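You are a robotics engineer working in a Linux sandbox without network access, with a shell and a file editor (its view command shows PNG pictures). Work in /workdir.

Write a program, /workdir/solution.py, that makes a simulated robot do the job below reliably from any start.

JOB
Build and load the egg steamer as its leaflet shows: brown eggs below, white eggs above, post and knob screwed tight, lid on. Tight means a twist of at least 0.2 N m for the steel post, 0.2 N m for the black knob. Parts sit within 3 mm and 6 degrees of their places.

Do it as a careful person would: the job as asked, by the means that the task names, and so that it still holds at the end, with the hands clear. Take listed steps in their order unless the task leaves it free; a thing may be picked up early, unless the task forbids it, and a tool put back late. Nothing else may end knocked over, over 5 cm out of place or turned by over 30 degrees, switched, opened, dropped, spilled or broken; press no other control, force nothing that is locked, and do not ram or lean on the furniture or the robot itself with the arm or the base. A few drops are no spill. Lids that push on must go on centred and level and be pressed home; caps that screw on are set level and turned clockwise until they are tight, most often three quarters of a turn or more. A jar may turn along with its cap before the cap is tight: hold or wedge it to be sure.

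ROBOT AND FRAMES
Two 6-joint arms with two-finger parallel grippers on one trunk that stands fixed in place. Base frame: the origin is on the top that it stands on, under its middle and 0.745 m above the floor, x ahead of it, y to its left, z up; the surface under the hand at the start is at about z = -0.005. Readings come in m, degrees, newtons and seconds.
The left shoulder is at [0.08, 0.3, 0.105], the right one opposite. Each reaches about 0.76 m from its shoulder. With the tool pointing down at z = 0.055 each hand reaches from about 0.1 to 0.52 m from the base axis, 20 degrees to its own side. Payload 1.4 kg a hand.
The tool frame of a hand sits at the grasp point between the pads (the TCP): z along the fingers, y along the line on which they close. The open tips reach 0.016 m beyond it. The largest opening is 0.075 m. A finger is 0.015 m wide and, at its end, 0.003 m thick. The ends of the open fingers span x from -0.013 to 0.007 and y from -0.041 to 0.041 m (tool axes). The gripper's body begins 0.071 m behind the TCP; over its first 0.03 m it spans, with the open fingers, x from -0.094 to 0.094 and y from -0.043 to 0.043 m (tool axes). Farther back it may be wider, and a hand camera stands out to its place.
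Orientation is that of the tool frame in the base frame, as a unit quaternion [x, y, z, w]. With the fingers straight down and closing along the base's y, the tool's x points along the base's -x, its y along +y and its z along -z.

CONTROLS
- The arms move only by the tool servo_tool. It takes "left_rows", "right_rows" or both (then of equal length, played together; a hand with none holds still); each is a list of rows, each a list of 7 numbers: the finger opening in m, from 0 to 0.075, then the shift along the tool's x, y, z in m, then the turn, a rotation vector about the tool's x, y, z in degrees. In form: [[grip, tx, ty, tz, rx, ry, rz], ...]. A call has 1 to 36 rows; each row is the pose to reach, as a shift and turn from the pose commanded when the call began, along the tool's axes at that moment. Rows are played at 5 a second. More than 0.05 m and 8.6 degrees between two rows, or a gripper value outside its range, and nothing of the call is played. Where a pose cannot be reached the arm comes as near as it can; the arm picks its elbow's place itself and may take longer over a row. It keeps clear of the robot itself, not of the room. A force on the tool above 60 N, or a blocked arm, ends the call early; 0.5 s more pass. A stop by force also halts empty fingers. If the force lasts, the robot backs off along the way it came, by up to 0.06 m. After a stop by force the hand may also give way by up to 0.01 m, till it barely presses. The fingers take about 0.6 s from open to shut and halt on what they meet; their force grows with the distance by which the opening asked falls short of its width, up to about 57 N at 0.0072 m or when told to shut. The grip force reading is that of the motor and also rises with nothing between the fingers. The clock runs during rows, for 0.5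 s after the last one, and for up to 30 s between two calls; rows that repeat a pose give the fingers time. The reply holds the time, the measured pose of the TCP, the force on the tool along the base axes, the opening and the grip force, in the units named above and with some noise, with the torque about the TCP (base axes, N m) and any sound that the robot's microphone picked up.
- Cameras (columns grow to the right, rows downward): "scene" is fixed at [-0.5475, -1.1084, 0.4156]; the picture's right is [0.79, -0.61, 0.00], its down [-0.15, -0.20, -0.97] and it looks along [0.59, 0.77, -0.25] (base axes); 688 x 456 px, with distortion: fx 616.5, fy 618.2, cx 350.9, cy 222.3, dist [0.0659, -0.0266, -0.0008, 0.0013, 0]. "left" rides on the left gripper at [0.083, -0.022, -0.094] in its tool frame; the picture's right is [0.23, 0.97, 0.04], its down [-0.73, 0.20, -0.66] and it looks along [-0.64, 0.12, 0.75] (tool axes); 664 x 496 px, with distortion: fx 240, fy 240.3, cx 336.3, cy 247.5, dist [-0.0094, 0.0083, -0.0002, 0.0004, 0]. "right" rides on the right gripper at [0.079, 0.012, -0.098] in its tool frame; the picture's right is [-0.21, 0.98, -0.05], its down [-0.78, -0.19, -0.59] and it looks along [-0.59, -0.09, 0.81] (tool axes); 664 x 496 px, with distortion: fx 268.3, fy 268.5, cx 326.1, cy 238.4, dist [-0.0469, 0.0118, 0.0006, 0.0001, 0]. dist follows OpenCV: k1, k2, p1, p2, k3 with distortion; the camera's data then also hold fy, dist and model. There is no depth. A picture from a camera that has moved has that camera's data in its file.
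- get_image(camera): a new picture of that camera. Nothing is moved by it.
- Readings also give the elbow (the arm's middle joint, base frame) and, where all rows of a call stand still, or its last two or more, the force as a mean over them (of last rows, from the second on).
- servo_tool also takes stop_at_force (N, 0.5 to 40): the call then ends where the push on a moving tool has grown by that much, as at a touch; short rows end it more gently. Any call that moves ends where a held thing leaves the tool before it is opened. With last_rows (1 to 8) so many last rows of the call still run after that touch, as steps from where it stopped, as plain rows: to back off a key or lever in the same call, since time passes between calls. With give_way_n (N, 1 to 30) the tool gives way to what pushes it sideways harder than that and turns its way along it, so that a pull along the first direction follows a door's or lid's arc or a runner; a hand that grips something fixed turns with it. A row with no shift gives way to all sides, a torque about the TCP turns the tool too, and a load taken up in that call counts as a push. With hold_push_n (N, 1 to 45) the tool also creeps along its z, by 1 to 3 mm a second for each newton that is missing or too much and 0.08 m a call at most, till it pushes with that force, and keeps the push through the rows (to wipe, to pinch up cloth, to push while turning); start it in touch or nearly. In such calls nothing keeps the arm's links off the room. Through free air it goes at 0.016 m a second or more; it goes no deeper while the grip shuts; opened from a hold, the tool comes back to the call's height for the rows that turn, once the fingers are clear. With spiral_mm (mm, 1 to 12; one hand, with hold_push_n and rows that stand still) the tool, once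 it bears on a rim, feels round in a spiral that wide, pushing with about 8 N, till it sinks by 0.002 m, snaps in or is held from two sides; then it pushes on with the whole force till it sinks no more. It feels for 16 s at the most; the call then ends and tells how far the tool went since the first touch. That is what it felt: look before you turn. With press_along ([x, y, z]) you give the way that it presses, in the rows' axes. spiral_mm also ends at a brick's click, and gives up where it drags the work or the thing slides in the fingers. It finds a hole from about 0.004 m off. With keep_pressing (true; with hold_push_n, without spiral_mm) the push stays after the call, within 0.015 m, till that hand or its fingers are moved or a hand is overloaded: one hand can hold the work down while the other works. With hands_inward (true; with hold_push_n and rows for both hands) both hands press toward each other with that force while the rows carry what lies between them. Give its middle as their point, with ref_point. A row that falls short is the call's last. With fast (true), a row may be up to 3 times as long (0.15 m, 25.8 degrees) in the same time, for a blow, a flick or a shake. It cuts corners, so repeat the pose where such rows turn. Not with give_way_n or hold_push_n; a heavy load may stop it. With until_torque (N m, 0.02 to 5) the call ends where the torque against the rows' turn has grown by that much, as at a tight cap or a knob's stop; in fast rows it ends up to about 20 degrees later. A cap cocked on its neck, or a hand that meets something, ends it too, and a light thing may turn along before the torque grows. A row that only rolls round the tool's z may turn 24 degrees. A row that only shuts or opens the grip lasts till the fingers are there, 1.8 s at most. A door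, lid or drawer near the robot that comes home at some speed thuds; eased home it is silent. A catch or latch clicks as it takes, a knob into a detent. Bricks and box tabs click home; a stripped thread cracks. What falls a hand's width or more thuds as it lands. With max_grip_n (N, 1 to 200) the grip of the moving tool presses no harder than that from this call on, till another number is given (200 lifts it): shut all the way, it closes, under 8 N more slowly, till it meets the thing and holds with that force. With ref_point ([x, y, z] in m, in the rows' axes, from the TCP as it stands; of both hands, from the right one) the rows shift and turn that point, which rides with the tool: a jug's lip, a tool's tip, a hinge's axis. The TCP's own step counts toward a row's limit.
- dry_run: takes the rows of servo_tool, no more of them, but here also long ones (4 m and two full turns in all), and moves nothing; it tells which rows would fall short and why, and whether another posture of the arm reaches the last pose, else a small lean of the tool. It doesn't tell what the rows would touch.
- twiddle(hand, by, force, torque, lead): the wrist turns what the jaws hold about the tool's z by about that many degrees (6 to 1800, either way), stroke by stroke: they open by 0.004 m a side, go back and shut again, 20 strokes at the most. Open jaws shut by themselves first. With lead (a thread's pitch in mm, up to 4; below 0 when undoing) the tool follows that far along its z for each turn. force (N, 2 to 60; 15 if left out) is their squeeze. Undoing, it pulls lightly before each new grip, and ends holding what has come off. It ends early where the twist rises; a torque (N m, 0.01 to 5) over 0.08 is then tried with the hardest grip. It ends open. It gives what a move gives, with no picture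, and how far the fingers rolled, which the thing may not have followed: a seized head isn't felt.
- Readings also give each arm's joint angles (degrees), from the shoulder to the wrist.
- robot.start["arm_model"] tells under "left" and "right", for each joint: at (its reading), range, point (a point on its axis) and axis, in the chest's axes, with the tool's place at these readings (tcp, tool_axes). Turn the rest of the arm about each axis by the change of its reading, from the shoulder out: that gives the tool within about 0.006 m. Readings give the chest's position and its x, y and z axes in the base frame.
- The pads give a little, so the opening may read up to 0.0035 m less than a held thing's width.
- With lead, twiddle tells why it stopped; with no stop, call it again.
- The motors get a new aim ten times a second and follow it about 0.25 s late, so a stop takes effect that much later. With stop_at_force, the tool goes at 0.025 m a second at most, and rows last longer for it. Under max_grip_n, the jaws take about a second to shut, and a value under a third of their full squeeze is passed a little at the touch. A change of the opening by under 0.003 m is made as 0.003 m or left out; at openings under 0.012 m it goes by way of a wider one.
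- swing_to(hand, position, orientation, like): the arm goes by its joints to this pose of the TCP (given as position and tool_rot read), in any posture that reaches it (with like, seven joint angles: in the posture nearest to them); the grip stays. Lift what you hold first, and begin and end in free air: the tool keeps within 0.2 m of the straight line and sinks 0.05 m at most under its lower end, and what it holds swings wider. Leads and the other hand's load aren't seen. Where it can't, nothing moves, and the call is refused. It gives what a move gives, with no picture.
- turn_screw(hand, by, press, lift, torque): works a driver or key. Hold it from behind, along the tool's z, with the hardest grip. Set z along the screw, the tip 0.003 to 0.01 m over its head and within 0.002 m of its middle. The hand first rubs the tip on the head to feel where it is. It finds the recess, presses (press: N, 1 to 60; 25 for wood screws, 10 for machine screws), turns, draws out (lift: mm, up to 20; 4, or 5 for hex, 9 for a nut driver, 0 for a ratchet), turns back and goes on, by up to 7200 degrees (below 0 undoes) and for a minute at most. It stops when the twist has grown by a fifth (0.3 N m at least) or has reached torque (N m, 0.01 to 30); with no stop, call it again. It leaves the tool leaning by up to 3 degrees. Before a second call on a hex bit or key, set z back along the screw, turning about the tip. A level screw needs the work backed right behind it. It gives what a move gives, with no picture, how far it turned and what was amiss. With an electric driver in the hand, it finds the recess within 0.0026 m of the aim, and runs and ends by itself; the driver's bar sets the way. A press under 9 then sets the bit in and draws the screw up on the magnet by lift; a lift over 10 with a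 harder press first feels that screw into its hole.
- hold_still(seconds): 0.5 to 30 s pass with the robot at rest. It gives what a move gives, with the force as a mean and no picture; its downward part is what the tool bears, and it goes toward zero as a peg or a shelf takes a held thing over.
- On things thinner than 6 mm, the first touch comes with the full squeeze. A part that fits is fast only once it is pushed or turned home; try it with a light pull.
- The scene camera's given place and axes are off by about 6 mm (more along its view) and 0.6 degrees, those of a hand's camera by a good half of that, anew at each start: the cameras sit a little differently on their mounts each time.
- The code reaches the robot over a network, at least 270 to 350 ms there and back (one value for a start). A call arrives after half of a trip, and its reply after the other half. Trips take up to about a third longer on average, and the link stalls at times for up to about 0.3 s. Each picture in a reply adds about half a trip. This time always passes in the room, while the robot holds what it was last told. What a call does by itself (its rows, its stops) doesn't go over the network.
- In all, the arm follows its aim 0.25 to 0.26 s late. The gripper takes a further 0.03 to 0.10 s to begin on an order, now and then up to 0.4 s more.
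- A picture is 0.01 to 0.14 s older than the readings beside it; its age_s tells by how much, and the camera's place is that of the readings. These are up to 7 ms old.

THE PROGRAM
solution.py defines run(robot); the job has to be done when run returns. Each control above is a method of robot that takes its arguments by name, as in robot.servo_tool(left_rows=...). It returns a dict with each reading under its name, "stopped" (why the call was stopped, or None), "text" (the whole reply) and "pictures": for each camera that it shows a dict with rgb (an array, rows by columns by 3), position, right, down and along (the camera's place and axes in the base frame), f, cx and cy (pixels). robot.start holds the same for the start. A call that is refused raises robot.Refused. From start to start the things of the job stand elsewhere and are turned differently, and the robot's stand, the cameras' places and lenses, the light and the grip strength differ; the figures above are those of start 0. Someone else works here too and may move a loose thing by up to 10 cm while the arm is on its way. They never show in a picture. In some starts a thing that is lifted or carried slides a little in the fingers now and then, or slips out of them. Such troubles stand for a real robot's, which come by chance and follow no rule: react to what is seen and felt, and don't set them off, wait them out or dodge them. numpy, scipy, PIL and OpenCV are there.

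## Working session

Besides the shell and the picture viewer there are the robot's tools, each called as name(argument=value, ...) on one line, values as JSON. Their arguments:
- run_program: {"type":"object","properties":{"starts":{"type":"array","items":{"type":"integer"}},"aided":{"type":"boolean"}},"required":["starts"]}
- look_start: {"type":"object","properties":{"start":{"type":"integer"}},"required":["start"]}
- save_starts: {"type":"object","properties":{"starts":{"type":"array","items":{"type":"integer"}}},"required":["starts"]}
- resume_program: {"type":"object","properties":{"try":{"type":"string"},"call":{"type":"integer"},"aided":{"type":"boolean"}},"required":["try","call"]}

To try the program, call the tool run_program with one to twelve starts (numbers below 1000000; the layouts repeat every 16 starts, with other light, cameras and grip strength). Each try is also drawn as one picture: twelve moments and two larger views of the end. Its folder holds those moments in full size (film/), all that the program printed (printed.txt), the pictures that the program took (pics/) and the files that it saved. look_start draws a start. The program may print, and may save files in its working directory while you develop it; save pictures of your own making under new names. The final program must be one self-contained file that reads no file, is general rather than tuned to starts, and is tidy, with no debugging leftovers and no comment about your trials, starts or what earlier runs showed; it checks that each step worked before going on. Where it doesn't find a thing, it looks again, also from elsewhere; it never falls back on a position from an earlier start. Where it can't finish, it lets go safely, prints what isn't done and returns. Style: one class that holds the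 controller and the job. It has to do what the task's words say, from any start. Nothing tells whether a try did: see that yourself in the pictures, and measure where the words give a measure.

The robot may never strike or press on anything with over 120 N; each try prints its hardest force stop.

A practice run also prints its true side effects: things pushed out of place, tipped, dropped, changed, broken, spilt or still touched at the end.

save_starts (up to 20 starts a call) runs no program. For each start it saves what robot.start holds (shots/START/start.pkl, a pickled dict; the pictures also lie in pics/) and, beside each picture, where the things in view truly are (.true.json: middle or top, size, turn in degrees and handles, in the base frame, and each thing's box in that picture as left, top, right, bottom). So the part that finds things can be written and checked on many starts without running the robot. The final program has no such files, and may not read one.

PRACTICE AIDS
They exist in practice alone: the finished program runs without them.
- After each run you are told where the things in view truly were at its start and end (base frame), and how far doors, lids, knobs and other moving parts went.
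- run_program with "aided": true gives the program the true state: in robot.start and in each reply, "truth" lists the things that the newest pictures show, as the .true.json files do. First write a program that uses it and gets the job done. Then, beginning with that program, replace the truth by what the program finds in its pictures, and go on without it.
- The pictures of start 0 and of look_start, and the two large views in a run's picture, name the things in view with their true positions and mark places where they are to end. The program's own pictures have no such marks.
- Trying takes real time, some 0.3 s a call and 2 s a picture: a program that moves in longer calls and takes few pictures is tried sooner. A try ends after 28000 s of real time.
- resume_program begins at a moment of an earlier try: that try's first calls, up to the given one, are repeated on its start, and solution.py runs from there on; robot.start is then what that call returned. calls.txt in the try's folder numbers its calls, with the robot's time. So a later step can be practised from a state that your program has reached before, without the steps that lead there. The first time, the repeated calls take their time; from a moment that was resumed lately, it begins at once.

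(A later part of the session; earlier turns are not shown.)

```bash
cd /workdir && ls src dev && wc -l src/* && cat build.sh && cat src/a_geo.py src/b_shapes.py
```

```text
dev:
ba0.py
ba005.pkl
ba005b.pkl
ba1.py
ba2.py
c1.py
cache
cache.py
devtail.py
dims.py
dry.py
e1.py
ed.py
em.pkl
em.py
em2.py
em3.py
facs.pkl
facs.py
fing.py
kin.py
lay.py
lay2.py
layouts.pkl
lib0.py
m.png
mont.py
off.py
p1.py
ped.py
roll.py
scenes0.png
scenes1.png
shapes0.py
sum.sh
t1.py
t2.py
t3.py
truth.py
vis0.py
x1.py
x2.py
x3.py
x4.py
x5.py

src:
a_geo.py
b_shapes.py
c_vision.py
c_work.py
d_state.py
e_find.py
f_move.py
g_plan.py
h_handle.py
i_job.py
  128 src/a_geo.py
  210 src/b_shapes.py
  222 src/c_vision.py
   35 src/c_work.py
  268 src/d_state.py
  175 src/e_find.py
   82 src/f_move.py
  219 src/g_plan.py
  245 src/h_handle.py
  172 src/i_job.py
 1756 total
#!/bin/bash
# build.sh [experiment file]: dev build; without argument the final file
cd /workdir
if [ -n "$1" ]; then cat src/[a-x]_*.py dev/devtail.py "$1" > solution.py; else cat src/[a-z]_*.py | grep -v '^ *note(' > solution.py; fi
python3 -m py_compile solution.py && wc -l solution.py
"""Builds and loads the egg steamer. Lengths are in mm and angles in radians unless named otherwise."""
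import itertools
from types import SimpleNamespace

import cv2
import numpy as np
from scipy import ndimage
from scipy.optimize import linear_sum_assignment
from scipy.spatial.transform import Rotation

DEG = np.pi / 180
X, Y, Z = np.eye(3)
SIDE = {'left': 1, 'right': -1}
OTHER = {'left': 'right', 'right': 'left'}


# ---------------------------------------------------------------- poses and arm geometry

def unit(v):
    return v / (np.linalg.norm(v, axis=-1, keepdims=True) + 1e-12)


def turn(vector):
    return cv2.Rodrigues(np.asarray(vector, float))[0]


def pose(place=(0, 0, 0), axes=np.eye(3)):
    T = np.zeros(np.shape(place)[:-1] + (4, 4))
    T[..., :3, :3], T[..., :3, 3], T[..., 3, 3] = axes, place, 1
    return T


def about(axis, angles):
    """Poses that turn about an axis through the origin."""
    x, y, z = axis
    K, angles = np.array([[0, -z, y, 0], [z, 0, -x, 0], [-y, x, 0, 0], [0] * 4]), np.asarray(angles)[..., None, None]
    return np.eye(4) + np.sin(angles) * K + (1 - np.cos(angles)) * (K @ K)


def inverse(T):
    return np.linalg.inv(T)


def swung(T, place, angles):
    """A pose turned about the plumb line through a place."""
    return pose(place) @ about(Z, angles) @ pose(-place) @ T


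def raised(T, heights):
    return pose(np.multiply.outer(heights, Z)) @ T


def twist(v):
    return pose(v[:3], turn(v[3:6]))


def untwist(T):
    return np.r_[T[:3, 3], Rotation.from_matrix(T[:3, :3]).as_rotvec()]


def carry(T, points):
    return points @ np.swapaxes(T[..., :3, :3], -1, -2) + (T[..., None, :3, 3] if points.ndim > 1 else T[..., :3, 3])


def bearing(v):
    return np.arctan2(v[..., 1], v[..., 0])


def level(v):
    """Length of a vector's level part."""
    return np.hypot(v[..., 0], v[..., 1])


def wrap(angle, period=2 * np.pi):
    return (angle + period / 2) % period - period / 2


def tilt(T):
    return np.arccos(np.clip(T[2, 2], -1, 1))


def apart(A, B):
    return level(A[:3, 3] - B[:3, 3])


SHOULDER = {hand: np.array([60., 300 * side, 105]) for hand, side in SIDE.items()}
LINKS = SHOULDER_LINK, UPPER_ARM, FOREARM, WRIST_LINK = 20, 264, 252.2, 74
ELBOW_BEND = 13.77 * DEG
WRIST_TO_TOOL = np.array([44, 0, 166.3])
JOINT_LOW = np.array([-148, -88, 20, -88, -88, -118]) * DEG
JOINT_HIGH = np.array([148, 118, 175, 88, 88, 118]) * DEG
FINGERS_DOWN = pose(axes=np.diag([-1., 1, -1]))


def arm_points(hand, q):
    """Shoulder, elbow and the two wrist joints."""
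    slopes = np.cumsum(q[..., :4] * [0, 1, 1, 1], -1) + [np.pi / 2, 0, -ELBOW_BEND, 0]
    out, up = np.cumsum(LINKS * np.sin(slopes), -1), np.cumsum(LINKS * np.cos(slopes), -1)
    return SHOULDER[hand] + np.stack([out * np.cos(q[..., :1]), out * np.sin(q[..., :1]), up], -1)


def tool_at(hand, q):
    wrist = about(Z, q[..., 0]) @ about(Y, q[..., 1:4].sum(-1)) @ about(X, q[..., 4]) @ about(Z, q[..., 5])
    return pose(arm_points(hand, q)[..., 3, :] + carry(wrist, WRIST_TO_TOOL), wrist[..., :3, :3])


def joints_for(hand, T):
    """Elbow-up joint angles for a tool pose; beyond the reach the elbow comes out straight."""
    wrist = carry(T, -WRIST_TO_TOOL) - SHOULDER[hand]
    M = about(Z, -bearing(wrist)) @ T
    slope = np.arctan2(M[..., 0, 2], M[..., 2, 2]) % (2 * np.pi)
    out, up = level(wrist) - SHOULDER_LINK - WRIST_LINK * np.sin(slope), wrist[..., 2] - WRIST_LINK * np.cos(slope)
    bend = np.arccos(np.clip((out ** 2 + up ** 2 - UPPER_ARM ** 2 - FOREARM ** 2) / (2 * UPPER_ARM * FOREARM), -1, 1))
    lift = np.arctan2(out, up) - np.arctan2(FOREARM * np.sin(bend), UPPER_ARM + FOREARM * np.cos(bend))
    return np.stack([bearing(wrist), lift, bend + ELBOW_BEND, slope - lift - bend - ELBOW_BEND,
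                     -np.arcsin(np.clip(M[..., 1, 2], -1, 1)), np.arctan2(M[..., 1, 0], M[..., 1, 1])], -1)


def leeway(q):
    """Degrees left to the nearest joint limit."""
    return np.minimum(q - JOINT_LOW, JOINT_HIGH - q).min(-1) / DEG


def posture(hand, inward, reach, height, yaw, lean):
    """Joint angles from polar figures about the shoulder, with the angles in degrees."""
    way, place = -SIDE[hand] * DEG, np.stack([reach, 0 * reach, height], -1)
    return joints_for(hand, pose(SHOULDER[hand] * [1, 1, 0]) @ about(Z, inward * way) @ pose(place)
                      @ about(Z, yaw * way) @ about(Y, -lean * DEG) @ FINGERS_DOWN)


# ---------------------------------------------------------------- the kit's parts at scale 1

KIT = {'egg rack': 2, 'glass collar': 1, 'glass lid': 1, 'brown egg': 3, 'white egg': 3, 'black knob': 1, 'steel post': 1}
HOLE_CIRCLE = 36.4
# rings: radius, height, points. flanks: radius and height at both ends, points. solids, glass: radii, heights.
SHAPES = {
    'base': dict(rings=[(64.35, 37.75, 72), (10.4, 31.9, 12), (10.1, 4.9, 12), (63.1, 5, 36), (2.5, 56, 4)],
                 flanks=[(66, 12, 66.85, 35, 4), (9.8, 8, 10.35, 31, 4), (2.8, 34, 2.8, 55, 4)],
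                 solids=[(63.5, 66.5, 0, 37.75), (0, 64, 0, 4.9), (0, 10.2, 0, 31.9), (0, 3, 0, 56.2)]),
    'rack': dict(rings=[(59.8, 1.9, 60), (9.7, 14, 14), (3.5, 14.4, 6)],
                 flanks=[(10.6, 3, 10.7, 13, 2)],
                 solids=[(0, 10.5, 0, 14.4), (0, 60, 0, 2)]),
    'post': dict(rings=[(11.05, 0.4, 16), (8.05, 51.9, 12), (2.5, 76.1, 5)],
                 flanks=[(8.55, 10, 8.45, 51, 9), (11.45, 3, 8.45, 9, 2), (2.75, 54, 2.75, 75, 5)],
                 solids=[(0, 11.4, 0, 4), (0, 8.5, 0, 52), (0, 3, 0, 76)]),
    'knob': dict(rings=[(11.2, 0.3, 20), (11.25, 21.2, 20), (8.6, 24.3, 12)],
                 flanks=[(11.15, 1, 11.25, 21, 5)],
                 solids=[(0, 11.3, 0, 21.4), (0, 9.1, 0, 24.5)]),
    'collar': dict(rings=[(66.2, 74.9, 48), (64.2, 75.3, 48), (70.8, -0.7, 40), (70.8, 9.6, 40), (63.9, 9.4, 40)],
                   flanks=[(66.9, 12, 66.9, 70, 6)],
                   solids=[(67.5, 71, 0, 9.6), (63.8, 71, 7, 9.6), (63.8, 66.6, 72.4, 75.2)],
                   glass=[(63.8, 66.6, 8, 75.2)]),
    'lid': dict(rings=[(70.7, -0.8, 44), (70.75, 9.6, 44), (63.9, 9.5, 44), (13.1, 64.3, 20), (13.2, 75.8, 20)],
                flanks=[(13.1, 65, 13.2, 75, 4), (66.6, 11, 67, 29, 3)],
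                solids=[(67.5, 71, 0, 9.6), (63.8, 71, 7, 9.6), (0, 13.1, 64.3, 76.2), (0, 7, 58, 66)],
                glass=[(63.8, 66.6, 8, 34), (50, 60, 32, 44), (35, 47, 42, 53), (0, 30, 51, 61)]),
    'egg': dict(rings=[], flanks=[], solids=[(0, 18.5, -13, 10), (0, 13, -21, 19)]),
}
MIDDLE = {'base': 20, 'rack': 5, 'post': 35, 'knob': 12, 'collar': 38, 'lid': 38, 'egg': 0}
EXTENT = {'base': 90, 'rack': 60, 'post': 42, 'knob': 17, 'collar': 71, 'lid': 71, 'egg': 27}
EGG_SUPPORT = np.array([24.1, -0.47, 3.1, 0.47, -0.22])


def ring(radius, height, count, x=0, y=0):
    angles = (np.arange(count) + 0.5) * 2 * np.pi / count
    lines = np.zeros((len(angles), 7))
    lines[:, 4], lines[:, 3] = np.cos(angles), -np.sin(angles)
    lines[:, 0], lines[:, 1], lines[:, 2] = x + radius * lines[:, 4], y - radius * lines[:, 3], height
    return lines


def segment(a, b, count, shade=0):
    a, b = np.asarray(a, float), np.asarray(b, float)
    lines = np.full((count, 7), float(shade))
    lines[:, :3], lines[:, 3:6] = a + np.outer(np.arange(count) + 0.5, b - a) / count, unit(b - a)
    return lines


def flanks(r0, z0, r1, z1, count, eye):
    """The two lines along which the eye grazes a cone."""
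    grazing = np.arccos(np.clip((r0 + (r1 - r0) / (z1 - z0) * (eye[2] - z0)) / (np.hypot(*eye[:2]) + 1e-6), -1, 1))
    sides = [np.array([np.cos(a), np.sin(a), 0]) for a in (bearing(eye) - grazing, bearing(eye) + grazing)]
    return np.vstack([segment(side * r0 + Z * z0, side * r1 + Z * z1, count) for side in sides])


def egg_reach(cosine):
    """How far an egg reaches from its middle in a direction with this cosine to its axis."""
    return np.polynomial.chebyshev.chebval(cosine, EGG_SUPPORT)


def egg_outline(eye, count=60):
    distance, sight = np.linalg.norm(eye), unit(eye)
    right = unit(np.cross(sight, [0.01, 0.02, 1]))
    around = ring(1, 0, count)[:, :2] @ [right, np.cross(sight, right)]
    normals = around
    for _ in range(3):
        sine = egg_reach(normals[:, 2:]) / max(distance, 40)
        normals = around * np.sqrt(1 - sine ** 2) + sine * sight
    up = normals[:, 2:]
    points = egg_reach(up) * normals + (egg_reach(up + 1e-4) - egg_reach(up)) * 1e4 * (Z - up * normals)
    return np.c_[points, np.cross(normals, sight), np.zeros(count)]


def rack_holes():
    lines = []
    for third in np.arange(3) * 120 * DEG:
        for radius, count, out, angle in ((16.64, 18, HOLE_CIRCLE, 0), (2.57, 4, 24.9, 60), (2.57, 4, 38.4, 60),
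                                          (2.57, 4, 50.8, 50.26), (2.57, 4, 50.8, 69.74)):
            lines.append(ring(radius, 2.1, count, out * np.cos(third + angle * DEG), out * np.sin(third + angle * DEG)))
    return lines


def fixed_lines(kind):
    extras = rack_holes() if kind == 'rack' else []
    return np.vstack([np.zeros((0, 7))] + [ring(*r) for r in SHAPES[kind]['rings']] + extras)


FIXED_LINES = {kind: fixed_lines(kind) for kind in SHAPES}


def hull_points(kind):
    """Points on a part's outside."""
    if kind == 'egg':
        return np.vstack([ring(r, z, 12) for r, z in ((6, -26.3), (16, -17.5), (20.8, -2), (17, 14), (6, 26))])[:, :3]
    return np.vstack([ring(outer, z, 24 if outer > 40 else 6)
                      for _, outer, *ends in SHAPES[kind]['solids'] + SHAPES[kind].get('glass', []) for z in ends])[:, :3]


HULLS = {kind: hull_points(kind) for kind in SHAPES}


def hidden(points, eye, solids, skin=0.6):
    """Which points lie behind one of the solid rings."""
    rays = eye - points + 1e-9
    a, b, c = (rays[:, :2] ** 2).sum(1), (points * rays)[:, :2].sum(1), (points[:, :2] ** 2).sum(1)
    inner, outer, low, high = np.array(solids, float).T[:, :, None]
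    ends = (np.array([low + skin, high - skin]) - points[:, 2]) / rays[:, 2]
    first, last = np.maximum(ends.min(0), 0), np.minimum(ends.max(0), 1)
    closest, entry, leave = (a * t * t + 2 * b * t + c for t in (np.clip(-b / a, first, last), first, last))
    return ((last > first) & (closest < (outer - skin) ** 2)
            & (np.maximum(entry, leave) > (inner + skin) ** 2 * (inner > 0))).any(0)


def outline(kind, eye):
    """The edges of a part that an eye sees, in the part's own frame."""
    if kind == 'egg':
        return egg_outline(eye)
    lines = np.vstack([FIXED_LINES[kind]] + [flanks(*f, eye) for f in SHAPES[kind]['flanks']])
    return lines[~hidden(lines[:, :3], eye, SHAPES[kind]['solids'])]


def rest_poses(kind, lying):
    """The ways in which a part rests on a table with its middle over the origin."""
    if not lying:
        rest = pose(Z * egg_reach(-1)) if kind == 'egg' else pose()
        headings = range(0, 120, 8) if kind == 'rack' else [0]
    elif kind == 'egg':
        rest, headings = pose(Z * egg_reach(0), turn(Y * 90 * DEG)), range(0, 180, 30)
    elif kind == 'post':
        rest, headings = pose((-35, 0, 11.4), turn(Y * 93.4 * DEG)), range(0, 360, 10)
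    else:
        rest, headings = pose((-12, 0, 11.3), turn(Y * 90 * DEG)), range(0, 360, 20)
    return about(Z, np.multiply(headings, DEG)) @ rest


def box_gap(*excesses):
    """Signed distance to a box from how far a point lies beyond it along each axis."""
    excesses = np.array(excesses)
    return np.sqrt((np.maximum(excesses, 0) ** 2).sum(0)) + np.minimum(excesses.max(0), 0)


def rod_gap(points, a, b, radius):
    along = np.clip(((points - a) * (b - a)).sum(-1) / ((b - a) ** 2).sum(-1), 0, 1)
    return np.linalg.norm(points - a - along[..., None] * (b - a), axis=-1) - radius


def part_gap(kind, points):
    """Signed distance to a part, in its own frame."""
    (x, y, z), r = points.T, level(points)
    if kind == 'egg':
        return np.hypot(r, np.maximum(np.abs(z) - 6, 0)) - 20.8
    inner, outer, low, high = np.array(SHAPES[kind]['solids'] + SHAPES[kind].get('glass', [])).T[:, :, None]
    gaps = box_gap(np.maximum(np.where(inner, inner, -99) - r, r - outer), np.maximum(low - z, z - high)).min(0)
    if kind == 'base':
        return np.minimum(gaps, box_gap(np.abs(np.abs(x) - 78) - 12, np.abs(y) - 19, np.abs(z - 24) - 5))
    return gaps


# ---------------------------------------------------------------- the gripper

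FINGER_TIP = [(7.65, 1.65, 11.66), (7.18, -0.74, 12.14), (-4.84, -1.34, 10.03), (-54.07, 1.65, -45.21)]
FINGER_EDGES = (np.array([(5.97, 23.2, -64.08), (7.95, 21.63, -51.95), (8.17, 6.06, -15.3)] + FINGER_TIP),
                np.array([(7.64, 23.55, -62.76), (8.02, 23.43, -56.2), (7.91, 6.38, -15.37)] + FINGER_TIP))


def finger_corners(hand, opening):
    return [((edge + Y * opening / 2) * [1, side, 1], side)
            for edge, side in zip(FINGER_EDGES, (SIDE[hand], -SIDE[hand]))]


def finger_outline(hand, opening):
    counts = (4, 14, 10, 1, 4, 8) if opening > 60 else (4, 14, 10, 1)
    return np.vstack([segment(a + (b - a) * 0.06, b + (a - b) * 0.06, count, -side)
                      for corners, side in finger_corners(hand, opening)
                      for a, b, count in zip(corners, corners[1:], counts)])


def box_corners(*spans):
    return np.array(list(itertools.product(*spans)), float)


def gripper_mask(view, mount, opening):
    """False where the hand's camera sees its own gripper."""
    side, half = SIDE[view.camera], opening / 2
    bodies = [box_corners((-70, -16), (-40, 40), (-150, -70)), box_corners((-70, -2), (-42, 42), (-92, -68)),
              box_corners((-20, 5), (side * (half - 37), side * (half + 24)), (-76, -62)),
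              box_corners((-90, -68), (0, -side * (half + 24)), (-76, -62))]
    for corners, way in finger_corners(view.camera, opening):
        root = box_corners((-80, 4), (way * (half + 4), way * (half + 24)), (-64,))
        bodies += [np.vstack([corners[[0, 1, 2, 5, 6]], root]), corners[2:]]
    mask = np.zeros(view.free.shape, np.uint8)
    for body in bodies:
        cv2.fillConvexPoly(mask, cv2.convexHull(project(view, carry(inverse(mount), body)).round().astype(np.int32)), 1)
    return cv2.dilate(mask, cv2.getStructuringElement(cv2.MORPH_ELLIPSE, (7, 7))) == 0


def gripper_balls(opening, lens):
    """Balls (x, y, z, radius) that fill the fingers, the gripper's body and its camera."""
    balls = [(x, 1.5, z, 1.5) for x, z in ((0, 14.5), (4.3, 12.8), (-4, 11))]
    for z in (8, 3, -3, -10, -18, -27, -38, -52):
        radius = np.interp(z, [-55, -15, 16], [11.5, 3.1, 1.5])
        front, back = 8 - radius, np.interp(z, [-55, -35, 10], [-84, -46, -6]) + 1.3 * radius
        balls += [(x, radius, z, radius) for x in np.linspace(back, front, 4)]
    balls += [(x, 12, -72, 13) for x in (-82, -44, -7)]
    half = np.vstack([np.add(balls, [0, opening / 2, 0, 0]),
                      [(x, y, -86, 17) for x in (-76, -54, -32, -10) for y in (9, 28)]])
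    return np.vstack([half, half * [1, -1, 1, 1], [(-44, 0, z, 36) for z in (-115, -140, -166)],
                      [(*lens + [6, 0, -8], 22), (45, lens[1] / 2, -115, 14), (15, 0, -120, 14)]])
```

```bash
cd /workdir && cat src/c_vision.py src/c_work.py src/d_state.py
```

```text
# ---------------------------------------------------------------- pictures

def make_view(camera, picture):
    """A picture with its lens data and colour gradients."""
    colour = cv2.GaussianBlur(np.asarray(picture['rgb'], np.float32), (0, 0), 0.8)
    vivid = 2 * colour - colour.mean(2, keepdims=True)
    gain = 100 / 32 / (cv2.GaussianBlur(colour.mean(2), (0, 0), 8) + 60)[..., None]
    U, _, V = np.linalg.svd(np.array([picture['right'], picture['down'], picture['along']], float).T)
    view = SimpleNamespace(
        camera=camera, picture=picture, colour=colour, given=pose(np.multiply(picture['position'], 1000), U @ V),
        focus=np.array([picture['f'], picture.get('fy', picture['f'])]),
        centre=np.array([picture['cx'], picture['cy']]), lens=np.array(picture.get('dist', np.zeros(5)), float),
        gx=cv2.Scharr(vivid, -1, 1, 0) * gain, gy=cv2.Scharr(vivid, -1, 0, 1) * gain,
        free=np.ones(colour.shape[:2], bool))
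    view.rough = np.sqrt((view.gx ** 2 + view.gy ** 2).sum(2))
    view.grain = max(0.5, float(np.median(view.rough)))
    return view


def project(view, points):
    depth = np.maximum(points[..., 2], 1)
    x, y = np.clip(points[..., 0] / depth, -9, 9), np.clip(points[..., 1] / depth, -9, 9)
    k1, k2, p1, p2, k3 = view.lens
    r = np.minimum(x * x + y * y, 3.2)
    gain = 1 + r * (k1 + r * (k2 + r * k3))
    return np.stack([x * gain + 2 * p1 * x * y + p2 * (r + 2 * x * x),
                     y * gain + p1 * (r + 2 * y * y) + 2 * p2 * x * y], -1) * view.focus + view.centre


def in_picture(view, pixels):
    rows, columns = view.free.shape
    u, v = pixels[..., 0], pixels[..., 1]
    inside = (u > 2) & (u < columns - 3) & (v > 2) & (v < rows - 3)
    inside[inside] = view.free[v[inside].round().astype(int), u[inside].round().astype(int)]
    return inside


def sample(image, pixels, mode=cv2.INTER_LINEAR):
    return cv2.remap(image, pixels.astype(np.float32), None, mode, borderMode=cv2.BORDER_REPLICATE)


def find_edges(view, pixels, normals, reach, shade):
    """Signed distance along each normal to the best edge of that direction, and whether there is one.

    Where shade is not zero, the picture has to get brighter (+1) or darker (-1) along the normal."""
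    steps = np.arange(-reach - 0.5, reach + 0.6, 0.5)
    spots = pixels[:, None] + steps[:, None] * normals[:, None]
    aside = normals[:, None, ::-1] * [1.5, -1.5]
    gx, gy = (sum(sample(g, spots + k * aside, cv2.INTER_CUBIC) for k in (-1, 0, 1)) / 3 for g in (view.gx, view.gy))
    nx, ny = normals[:, None, :1], normals[:, None, 1:]
    slope = gx * nx + gy * ny
    across, along = np.linalg.norm(slope, axis=2), np.linalg.norm(gx * ny - gy * nx, axis=2)
    middle = across[:, 1:-1]
    peaks = (middle > across[:, :-2]) & (middle >= across[:, 2:]) & (middle > 1.5 * view.grain)
    peaks &= (middle > 2 * along[:, 1:-1]) & (slope[:, 1:-1].sum(2) * np.reshape(shade, (-1, 1)) >= 0)
    merit = peaks * np.sqrt(middle) * np.exp(-0.5 * (steps[1:-1] / (0.6 * reach)) ** 2)
    i, j = np.arange(len(pixels)), merit.argmax(1)
    before, top, after = across[i, j], across[i, j + 1], across[i, j + 2]
    return steps[j + 1] + 0.25 * (before - after) / np.minimum(before - 2 * top + after, -1e-6), merit[i, j] > 0


def edge_gaps(view, M, scale, lines, reach):
    """Compares an outline (rows of point, tangent, shade) at pose M in the camera's frame with the picture.

    Gives the gaps in pixels, which points found an edge, and the gaps' slopes by shift, turn and scale."""
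    points = carry(M, lines[:, :3] * scale)
    pixels = project(view, points)
    along = unit(project(view, points + 0.1 * lines[:, 3:6] @ M[:3, :3].T) - pixels)
    normals = along[:, ::-1] * [1, -1]
    gaps, found = find_edges(view, pixels, normals, reach, lines[:, 6])
    push = np.stack([((project(view, points + 0.1 * axis) - pixels) * normals).sum(1) * 10 for axis in M[:3, :3].T], 1)
    return gaps * found, found, np.c_[push, np.cross(lines[:, :3] * scale, push), (push * lines[:, :3]).sum(1)]


def fit_outline(view, M, scale, visible, prior, reaches, start=None):
    """Pulls an outline onto the picture's edges, within a prior covariance of shift, turn and scale."""
    stiffness = np.linalg.inv(prior)
    change = np.zeros(7) if start is None else np.r_[untwist(inverse(M) @ start), 0]
    for reach in reaches:
        N, size = M @ twist(change), scale + change[6]
        lines = visible(N, size)
        if len(lines) < 8:
            return None
        gaps, found, slopes = edge_gaps(view, N, size, lines, reach)
        step = np.zeros(7)
        for _ in range(4):
            weights = found / (1 + ((gaps - slopes @ step) / (0.4 * reach)) ** 2) ** 2 / (0.4 * reach) ** 2
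            information = slopes.T * weights @ slopes
            step = np.linalg.solve(information + stiffness, slopes.T * weights @ gaps - stiffness @ change)
        change = np.r_[untwist(twist(change) @ twist(step)), change[6] + step[6]]
    misses = gaps - slopes @ step
    return SimpleNamespace(pose=M @ twist(change), scale=scale + change[6], information=information,
                           pull=slopes.T * weights @ misses, strain=float(change @ stiffness @ change),
                           support=np.mean(found & (np.abs(misses) < 0.9)), closeness=np.mean(found * np.exp(-(misses / 0.5) ** 2)))


SKY_STEP, SKY_ROWS, SKY_COLUMNS, EDGE_WAYS = 0.3 * DEG, 320, 1200, 12


def on_sky(rays, tangents):
    """Row (from straight down), column (bearing) and edge direction of world rays."""
    east = unit(np.stack([-rays[..., 1], rays[..., 0], 0 * rays[..., 0]], -1))
    way = np.arctan2((tangents * np.cross(unit(rays), east)).sum(-1), (tangents * east).sum(-1))
    row = np.arctan2(np.hypot(rays[..., 0], rays[..., 1]), -rays[..., 2]) / SKY_STEP
    column = np.arctan2(rays[..., 1], rays[..., 0]) / SKY_STEP
    return np.minimum(row.round().astype(int), SKY_ROWS - 1), column.round().astype(int), way / np.pi * EDGE_WAYS


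def world_rays(view, camera, pixels):
    matrix = np.array([[view.focus[0], 0, view.centre[0]], [0, view.focus[1], view.centre[1]], [0, 0, 1]])
    flat = cv2.undistortPoints(np.asarray(pixels, float).reshape(-1, 1, 2), matrix, view.lens)[:, 0]
    return unit(np.c_[flat, np.ones(len(flat))]) @ camera[:3, :3].T


def sky_maps(view, camera):
    """Nearness to an edge, by edge direction, over the rays about the camera's plumb line.

    In these maps a thing that circles the camera's foot only shifts along the columns."""
    xx, yy, xy = (cv2.GaussianBlur((a * b).sum(2), (0, 0), 0.6)
                  for a, b in ((view.gx, view.gx), (view.gy, view.gy), (view.gx, view.gy)))
    angle, strength = 0.5 * np.arctan2(2 * xy, xx - yy), np.sqrt(np.hypot(xx - yy, 2 * xy)) / view.grain
    edges = cv2.Canny((50 * strength * np.cos(angle)).astype(np.int16), (50 * strength * np.sin(angle)).astype(np.int16),
                      75, 140, L2gradient=True)
    edges[0, 0] = 255
    v, u = np.nonzero(edges)
    rays = world_rays(view, camera, np.c_[u, v])
    ways = on_sky(rays, world_rays(view, camera, np.c_[u - np.sin(angle[v, u]), v + np.cos(angle[v, u])]) - rays)[2]
    down, around = np.meshgrid(np.arange(SKY_ROWS) * SKY_STEP, np.arange(SKY_COLUMNS) * SKY_STEP, indexing='ij')
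    sky = np.stack([np.sin(down) * np.cos(around), np.sin(down) * np.sin(around), -np.cos(down)], -1)
    pixels = project(view, (1000 * sky @ camera[:3, :3]).astype(np.float32))
    seen = in_picture(view, pixels)
    maps = np.zeros((EDGE_WAYS, SKY_ROWS, SKY_COLUMNS), np.int8)
    for way in range(EDGE_WAYS):
        chosen = (np.abs(wrap(ways - way, EDGE_WAYS)) < 1.25) & view.free[v, u]
        blank = np.ones(edges.shape, np.uint8)
        blank[v[chosen], u[chosen]] = 0
        near = np.exp(-0.5 * (np.minimum(cv2.distanceTransform(blank, cv2.DIST_L2, 3), 9) / 1.5) ** 2)
        maps[way] = seen * sample(100 * near - 80 * cv2.blur(near, (25, 25)) - 12, pixels)
    return maps


def table_scores(maps, eye, kind, rests, scale, spots):
    """How well a part fits the edge maps at each spot of the table, and its best rest pose there.

    The eye's height counts from the table; the rest pose is turned by the spot's bearing from the eye."""
    offsets = spots - eye[:2]
    ranges, bearings = np.hypot(offsets[..., 0], offsets[..., 1]), np.arctan2(offsets[..., 1], offsets[..., 0])
    radii = [max(0, ranges.min() - 5)]
    while radii[-1] < min(ranges.max() + 5, 2.6 * eye[2]) or len(radii) % 8:
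        radii.append(radii[-1] + min(6, 1.3 * SKY_STEP * (eye[2] + radii[-1] ** 2 / eye[2])))
    radii = np.array(radii)
    weight = (maps[0, 100:] != 0).sum(0) @ np.exp(1j * SKY_STEP * np.arange(SKY_COLUMNS))
    columns = np.clip(wrap(bearings - np.angle(weight)) / SKY_STEP, -320, 320) + np.angle(weight) / SKY_STEP
    first, width = int(columns.min()) - 3, int(np.ptp(columns)) + 7
    strips = np.lib.stride_tricks.sliding_window_view(np.concatenate([maps, maps[..., :width]], 2), width, 2)
    scores = np.zeros((len(rests), len(radii), width), np.float32)
    for (i, rest), j in itertools.product(enumerate(rests), range(0, len(radii), 8)):
        lines = outline(kind, carry(inverse(rest), np.array([-radii[j + 4], 0, eye[2]]) / scale))
        rays = carry(rest, lines[:, :3]) * scale - Z * eye[2] + radii[j:j + 8, None, None] * X
        row, column, way = on_sky(rays, lines[:, 3:6] @ rest[:3, :3].T)
        picked = strips[way.round().astype(int) % EDGE_WAYS, row, (column + first) % SKY_COLUMNS]
        scores[i, j:j + 8] = picked.sum(1, dtype=np.int16) / (100 * len(lines))
    best = cv2.dilate(scores.max(0), np.ones((3, 3), np.uint8))
    cells = np.stack([columns - first, np.interp(ranges, radii, np.arange(len(radii)))], -1)
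    covered = (ranges < radii[-1]) & (np.abs(wrap(bearings - np.angle(weight))) < 320 * SKY_STEP)
    return sample(best, cells) * covered, sample(scores.argmax(0).astype(np.uint8), cells, cv2.INTER_NEAREST)


def grid_about(x_span, y_span, step=3.0):
    return np.stack(np.meshgrid(np.arange(*x_span, step), np.arange(*y_span, step), indexing='ij'), -1)


TABLE_GRID = grid_about((-150, 760), (-750, 750))


def peaks(scores, count):
    tops = np.argwhere((scores >= cv2.dilate(scores, np.ones((11, 11), np.uint8))) & (scores > 0))
    return [tuple(top) for top in tops[np.argsort(-scores[tuple(tops.T)])[:count]]]


def colours_at(view, points):
    """Colours at those points of the camera's frame that the picture shows."""
    pixels = project(view, points)
    return sample(view.colour, pixels[None])[0][in_picture(view, pixels)]


def redness(colours):
    return (colours[..., 0] - colours[..., 1]) / (colours[..., 0] + colours[..., 1] + 15)


def looks_like(view, M, scale, name):
    """Whether the colours at pose M suit the named part; None where the picture doesn't tell."""
    height, radius = {'egg': (0, 24), 'knob': (12, 13), 'post': (30, 9), 'lid': (71, 9)}.get(name.split()[-1], (0, 0))
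    if not radius:
        return True
    middle = carry(M, Z * height * scale)
    right = unit(np.cross(middle, Y))
    disc = ring(radius * scale, 0, 16)[:, :2] @ [right, np.cross(unit(middle), right)]
    inner = middle + np.vstack([0.2 * disc, 0.4 * disc, 0.55 * disc])
    inside, outside = colours_at(view, inner), colours_at(view, middle + np.vstack([1.7 * disc, 2.4 * disc]))
    if len(inside) < 30 or len(outside) < 12 or middle[2] < 20:
        return None
    light, red = (np.median(inside.mean(1)) + 3) / (np.median(outside.mean(1)) + 3), np.median(redness(inside))
    pixels = project(view, inner)
    rough = np.percentile(sample(view.rough, pixels[None])[0][in_picture(view, pixels)], 70) - view.grain
    smooth = rough * view.focus[0] / middle[2] < 6
    return bool({'brown egg': red > 0.12, 'white egg': abs(red) < 0.12 and light > 0.75 and smooth,
                 'steel post': abs(red) < 0.16}.get(name, abs(red) < 0.14 and light < 0.85))


SUPPORT = {'base': 0.6, 'rack': 0.55, 'post': 0.5, 'knob': 0.65, 'collar': 0.5, 'lid': 0.5, 'egg': 0.7}
MAY_LIE = ('post', 'knob', 'egg')


def resting_spread(kind, lying, shift=4):
    if kind == 'egg':
        return spread((shift, shift, 4), (20, 20, 20) if lying else (2, 2, 0.1))
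    if lying:
        return spread((shift, shift, 0.3), (0.5, 0.5, 6))
    return spread((shift, shift, 0.05), (0.03, 0.03, 6 * (kind in ('rack', 'base'))))


# ---------------------------------------------------------------- how the arms move and the parts are held

DRAG = np.array([0.25, 0.5, 0.4, 0.3, 0.3, 0.3]) * DEG
RUN_UP = np.array([1.1, -1.8, -1.5, 0, 0, 1.3]) * DEG
STIFFNESS = np.array([80, 80, 80, 10, 10, 10]) * 1000
YAWS = np.arange(0, 360, 12) * DEG
LEANS = np.array([-125, -110, -90, -70, -60, -50, -42, -34, -25, -16, -8, 0, 8, 16, 24, 32, 40, 46, 52, 58, 64, 75, 90, 110]) * DEG
PARKED = (-50, 210, 230, 0, 25)
SURVEY = [(0, 300, 220, 0, 22, 0), (40, 260, 220, 0, 22, 0), (50, 220, 160, 20, 2, 75), (55, 200, 160, 90, 0, 75),
          (-25, 230, 160, 85, 0, 75), (0, 220, 135, 0, -6, 0), (40, 230, 160, -85, 0, 75), (-25, 220, 170, -85, 10, 75),
          (-25, 250, 200, -25, 20, 0)]
SEARCH_SPOTS = [(x, y, 0) for x in (560, 120, 340) for y in (-440, -150, 150, 440)] + [(-40, -430, 0), (-40, 430, 0)]
HEADROOM = 65
TIGHT = 0.2


def hold(points, depth, width, spare, force, lean, hover, entry):
    """Points of a part that may go between the pads and how far beyond the TCP, the jaws' figures, the tool's
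    greatest lean in degrees, and how high the hand hovers over a grasp and the part over its seat."""
    return SimpleNamespace(points=np.array(points, float), depth=depth, width=width, spare=spare, force=force,
                           lean=lean, hover=hover, entry=entry)


HOLDS = {
    'rack': hold([(0, 0, 11.5)], 8.5, 21.2, 22, 30, 70, 25, 36),
    'post': hold([(0, 0, 38)], 10, 17, 22, 45, 70, 45, 22),
    'knob': hold([(0, 0, 11)], 8.5, 22.6, 22, 30, 70, 30, 22),
    'collar': hold([(0, 65.2, 62), (0, -65.2, 62)], 8.5, 2.8, 24, 45, 70, 32, 108),
    'lid': hold([(0, 0, 70.5)], 8.5, 26.2, 22, 45, 70, 25, 58),
    'egg': hold([(0, 0, -2)], 5, 41.6, 20, 10, 70, 48, 24),
}
SEAT_HEIGHTS = {'lower rack': 32.9, 'post': 47.5, 'collar': 31, 'upper rack': 99.5, 'knob': 114.5, 'lid': 68, 'egg': 19.8}
STUD, SKIRT = 9.5, 7


# ---------------------------------------------------------------- the controller and the job

def spread(shift, degrees):
    """Covariance of a pose from its standard deviations."""
    return np.diag(np.r_[np.ones(3) * shift, np.ones(3) * degrees * DEG] ** 2)


def flex(hand, q):
    """How far the joints give under the hand's weight without their motors noticing."""
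    levers = carry(tool_at(hand, q), np.array([-30, 0, -90]))[..., None, :] - arm_points(hand, q)
    out, aside, _ = np.moveaxis(levers @ about(Z, q[..., 0])[..., :3, :3], (-1, -2), (0, 1))
    return np.stack([0 * out[0], 1.05 * out[0], -0.3 * out[1], 2.45 * out[2],
                     -3 * aside[3] * np.cos(q[..., 1:4].sum(-1)), 0 * out[0]], -1) * DEG / 500


def jacobian(hand, q):
    """Shift and turn of the tool, in the base's axes, for each joint."""
    T = tool_at(hand, q)
    return np.kron(np.eye(2), T[:3, :3]) @ np.array([untwist(inverse(T) @ tool_at(hand, q + step)) * 1e6
                                                     for step in np.eye(6) * 1e-6]).T


def arm_doubt(hand):
    """Covariance of the stand's pose and the joints' zeros, which together leave the tool about right at home."""
    mix = np.eye(12)
    mix[:3, 6:] = -jacobian(hand, HOME)[:3]
    return mix @ np.diag(np.r_[2, 2, 2, np.array([0.4, 0.4, 0.2, 0.6, 0.3, 0.3, 2.8, 2.2, 2.6]) * DEG] ** 2) @ mix.T


HOME = np.array([0, 25, 75, 80, 0, 0]) * DEG
SWAY = np.array([0.14, 0.09, 0.07, 0.12, 0.1, 0.1]) * DEG
KEPT_VIEWS = 20


class EggSteamerJob:
    """Keeps one Kalman estimate of the arms' errors and the parts' poses, and works from it."""

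    def __init__(self, robot):
        self.robot = robot
        self.reading, self.q, self.opening = {}, {}, {}
        self.take_reading(robot.start)
        self.value, self.covariance = {}, np.zeros((0, 0))
        self.add_unknown('table', [-5.], [[5. ** 2]])
        self.add_unknown('scale', [1.04], [[0.06 ** 2]])
        self.add_unknown('scene', np.zeros(6), spread((6, 6, 12), 0.6))
        self.mount, self.sways, self.serial = {}, {}, itertools.count()
        self.first_views = {hand: make_view(hand, robot.start['pictures'][hand]) for hand in SIDE}
        for hand in SIDE:
            self.mount[hand] = inverse(tool_at(hand, self.q[hand])) @ self.first_views[hand].given
            self.add_unknown((hand, 'mount'), np.zeros(6), spread((2.2, 2.2, 5), 0.35))
            self.add_unknown((hand, 'arm'), np.r_[-1, 0, -2.8, 0, -0.9 * DEG, np.zeros(7)], arm_doubt(hand))
            self.sways[hand] = [(next(self.serial), self.q[hand])]
            self.add_unknown(self.sways[hand][0][0], np.zeros(6), np.diag(SWAY ** 2))
        self.things, self.base = [], None
        self.start_motion()

    def take_reading(self, reply):
        self.reading = reply
        for hand, side in SIDE.items():
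            a = reply[hand + '_joint angles']
            axes = tool_at(hand, np.array([-side * a[0], a[1], a[3], a[4], side * (90 - a[5]), -side * a[6]]) * DEG)[:3, :3]
            self.q[hand] = joints_for(hand, pose(np.multiply(reply[hand + '_position'], 1000), axes))
            self.opening[hand] = 1000 * reply[hand + '_gripper_width']

    # ------------------------------------------------------------ the estimate

    @property
    def scale(self):
        return self.value['scale'][0]

    @property
    def table(self):
        return self.value['table'][0]

    def slots(self, *names):
        ends = dict(zip(self.value, np.cumsum([len(v) for v in self.value.values()])))
        return np.concatenate([np.arange(ends[name] - len(self.value[name]), ends[name]) for name in names])

    def drop_unknown(self, name):
        if name in self.value:
            gone = self.slots(name)
            self.covariance = np.delete(np.delete(self.covariance, gone, 0), gone, 1)
            del self.value[name]

    def add_unknown(self, name, value, covariance):
        self.drop_unknown(name)
        self.value[name] = np.array(value, float)
        self.covariance = np.pad(self.covariance, (0, len(value)))
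        self.loosen(name, covariance)

    def loosen(self, name, covariance):
        self.covariance[np.ix_(self.slots(name), self.slots(name))] += covariance

    def snapshot(self):
        return {name: value.copy() for name, value in self.value.items()}, self.covariance.copy()

    def kept_sway(self, hand, q):
        """The share of the joints' latest play and flex that still holds in another posture."""
        way = np.linalg.norm(q - self.sways[hand][-1][1], axis=-1, keepdims=True)
        return np.exp(-way / (25 * DEG))

    def renew_sway(self, hand):
        old, new, kept = self.sways[hand][-1][0], next(self.serial), self.kept_sway(hand, self.q[hand])
        if kept > 0.99:
            return
        self.add_unknown(new, kept * self.value[old], np.zeros((6, 6)))
        self.covariance[self.slots(new)] = kept * self.covariance[self.slots(old)]
        self.covariance[:, self.slots(new)] = kept * self.covariance[:, self.slots(old)]
        self.loosen(new, (1 - kept ** 2) * np.diag(SWAY ** 2))
        self.loosen((hand, 'arm'), (1 - kept) * np.diag(np.r_[[0.1] * 3, [0.015 * DEG] * 9] ** 2))
        self.sways[hand].append((new, self.q[hand]))
        if len(self.sways[hand]) > KEPT_VIEWS:
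            self.drop_unknown(self.sways[hand].pop(0)[0])

    def tool(self, hand, q=None, sway=None):
        """Where the tool truly is at these joint readings."""
        q = self.q[hand] if q is None else q
        if sway is None:
            sway = self.kept_sway(hand, q) * self.value[self.sways[hand][-1][0]]
        return self.stand(hand) @ tool_at(hand, q + self.value[hand, 'arm'][6:] + sway + flex(hand, q))

    def stand(self, hand):
        return pose(SHOULDER[hand]) @ twist(self.value[hand, 'arm']) @ pose(-SHOULDER[hand])

    def joints(self, hand, T):
        """The joint readings at which the tool truly is at this pose."""
        q = joints_for(hand, inverse(self.stand(hand)) @ T) - self.value[hand, 'arm'][6:]
        q -= flex(hand, q)
        return q - self.kept_sway(hand, q) * self.value[self.sways[hand][-1][0]]

    def camera(self, view):
        if view.camera == 'scene':
            return view.given @ twist(self.value['scene'])
        return self.tool(view.camera, view.q, self.value[view.sway]) @ self.lens_mount(view.camera)

    def lens_mount(self, hand):
        return self.mount[hand] @ twist(self.value[hand, 'mount'])

    def frame(self, bearer):
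        if bearer == 'table':
            return pose(Z * self.table)
        return self.tool(bearer) if isinstance(bearer, str) else self.where(bearer)

    def where(self, thing):
        change = self.value[thing.key]
        return self.frame(thing.bearer) @ pose(thing.pose[:3, 3] + change[:3], turn(change[3:]) @ thing.pose[:3, :3])

    def put(self, thing, bearer, T, covariance, pivot=None):
        """Notes that a thing is at pose T and goes with the table, a hand or another thing."""
        thing.bearer, thing.pose = bearer, inverse(self.frame(bearer)) @ T
        lever = np.eye(6)
        if pivot is not None:
            lever[:3, 3:] = np.cross(np.eye(3), thing.pose[:3, 3] - pivot).T
        self.add_unknown(thing.key, np.zeros(6), lever @ covariance @ lever.T)

    def unknowns_of(self, bearer):
        if bearer == 'table':
            return ['table']
        if isinstance(bearer, str):
            return [(bearer, 'arm'), self.sways[bearer][-1][0]]
        return [bearer.key] + self.unknowns_of(bearer.bearer)

    def linearise(self, model, names):
        """A model's pose and scale, and their slopes by the whole estimate."""
        M, scale = model()
        back, slopes = inverse(M), np.zeros((7, len(self.covariance)))
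        for name in set(names):
            for i, slot in enumerate(self.slots(name)):
                self.value[name][i] += 1e-5
                moved, grown = model()
                self.value[name][i] -= 1e-5
                D = back @ moved
                slopes[:, slot] = np.array([*D[:3, 3], D[2, 1], D[0, 2], D[1, 0], grown - scale]) * 1e5
        return M, scale, slopes

    def learn(self, model, names, fit, floor):
        """Iterated Kalman step with an outline fit; the floor is what the fit itself may be off by."""
        values, vectors = np.linalg.eigh(fit.information)
        root = (vectors * np.sqrt(np.maximum(values, 1e-9))).T
        wanted, noise = np.linalg.solve(root.T, fit.pull), np.eye(7) + root @ floor @ root.T
        start = np.concatenate(list(self.value.values()))
        change, cuts = np.zeros(len(start)), np.cumsum([len(v) for v in self.value.values()])[:-1]
        for _ in range(3):
            M, scale, slopes = self.linearise(model, names)
            H = root @ slopes
            miss = wanted - root @ np.r_[untwist(inverse(fit.pose) @ M), scale - fit.scale] + H @ change
            gain = np.linalg.solve(H @ self.covariance @ H.T + noise, H @ self.covariance).T
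            step, change = gain @ miss - change, gain @ miss
            self.value = dict(zip(self.value, np.split(start + change, cuts)))
            if np.abs(slopes @ step)[3:6].max() < 0.5 * DEG:
                break
        self.covariance -= gain @ (H @ self.covariance)
        self.covariance = (self.covariance + self.covariance.T) / 2

    # ------------------------------------------------------------ seeing

    def view(self, camera):
        view = make_view(camera, self.robot.get_image(camera=camera)['pictures'][camera])
        for hand in SIDE:
            self.renew_sway(hand)
        if camera in SIDE:
            view.q, view.sway, view.opening = self.q[camera], self.sways[camera][-1][0], self.opening[camera]
            view.free = gripper_mask(view, self.lens_mount(camera), view.opening)
        return view

    def sight_fingers(self, views):
        """Finds how a camera sits on its hand from the fingers in pictures that share one opening."""
        hand, lines = views[0].camera, finger_outline(views[0].camera, views[0].opening)
        view = make_view(hand, dict(views[0].picture, rgb=np.mean([v.picture['rgb'] for v in views], 0)))

        def model():
            return inverse(self.lens_mount(hand)), 1.0

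        floor = np.diag(np.r_[[0.15] * 3, [0.1 * DEG] * 3, 1e-4] ** 2)
        M, scale, slopes = self.linearise(model, [(hand, 'mount')])
        fit = fit_outline(view, M, scale, lambda N, _: lines[in_picture(view, project(view, carry(N, lines[:, :3])))],
                          slopes @ self.covariance @ slopes.T + floor, (24, 16, 12, 8, 5, 3, 2, 1.5))
        if fit and fit.support > 0.5:
            self.learn(model, [(hand, 'mount')], fit, floor)

    def visible_lines(self, view, thing):
        """A function that gives the thing's unhidden outline for a pose in the camera's frame."""
        camera, here = self.camera(view), self.where(thing)
        sight = unit(here[:3, 3] - camera[:3, 3])
        screens = []
        for other in self.things:
            there = self.where(other)
            if other is not thing and np.linalg.norm(np.cross(there[:3, 3] - camera[:3, 3], sight)) < 190:
                screens.append((inverse(there) @ camera, SHAPES[other.kind]['solids']))

        def visible(M, scale):
            lines = outline(thing.kind, inverse(M)[:3, 3] / scale)
            points = carry(M, lines[:, :3] * scale)
            shown = in_picture(view, project(view, points)) & (points[:, 2] > 20)
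            for into, solids in screens:
                shown &= ~hidden(carry(into, points) / scale, into[:3, 3] / scale, solids, 0)
            visible.share = shown.mean()
            return lines[shown]

        return visible

    def measure(self, view, thing, start=None):
        """Fits a thing's outline in a picture, near where it is thought to be."""
        def model():
            return inverse(self.camera(view)) @ self.where(thing), self.scale

        hand = view.camera
        names = ['scale'] + self.unknowns_of(thing)
        names += [(hand, 'arm'), (hand, 'mount'), view.sway] if hand in SIDE else ['scene']
        visible = self.visible_lines(view, thing)
        lines = visible(*model())
        if len(lines) < 12:
            return None
        M, scale, slopes = self.linearise(model, names)
        blur = np.linalg.norm(M[:3, 3]) / view.focus[0]
        size = np.linalg.norm(np.ptp(lines[:, :3], axis=0)) / 2
        floor = np.diag(np.r_[[0.3 * blur] * 3, [0.4 * blur / size] * 3, 0.4 * blur / size] ** 2)
        prior = slopes @ self.covariance @ slopes.T + floor
        rows = edge_gaps(view, M, scale, lines, 1)[2]
        doubt = 2.5 * np.sqrt(((rows @ prior) * rows).sum(1).max())
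        reaches = [r for r in (12, 8, 8, 5, 5, 3, 3) if r < (doubt + 3 if start is None else 6)] + [2, 1.5, 1.5]
        fit = fit_outline(view, M, scale, visible, prior, reaches, start)
        if fit:
            fit.share, fit.blur = visible.share, blur
            fit.accept = lambda: self.learn(model, names, fit, floor)
        return fit
```

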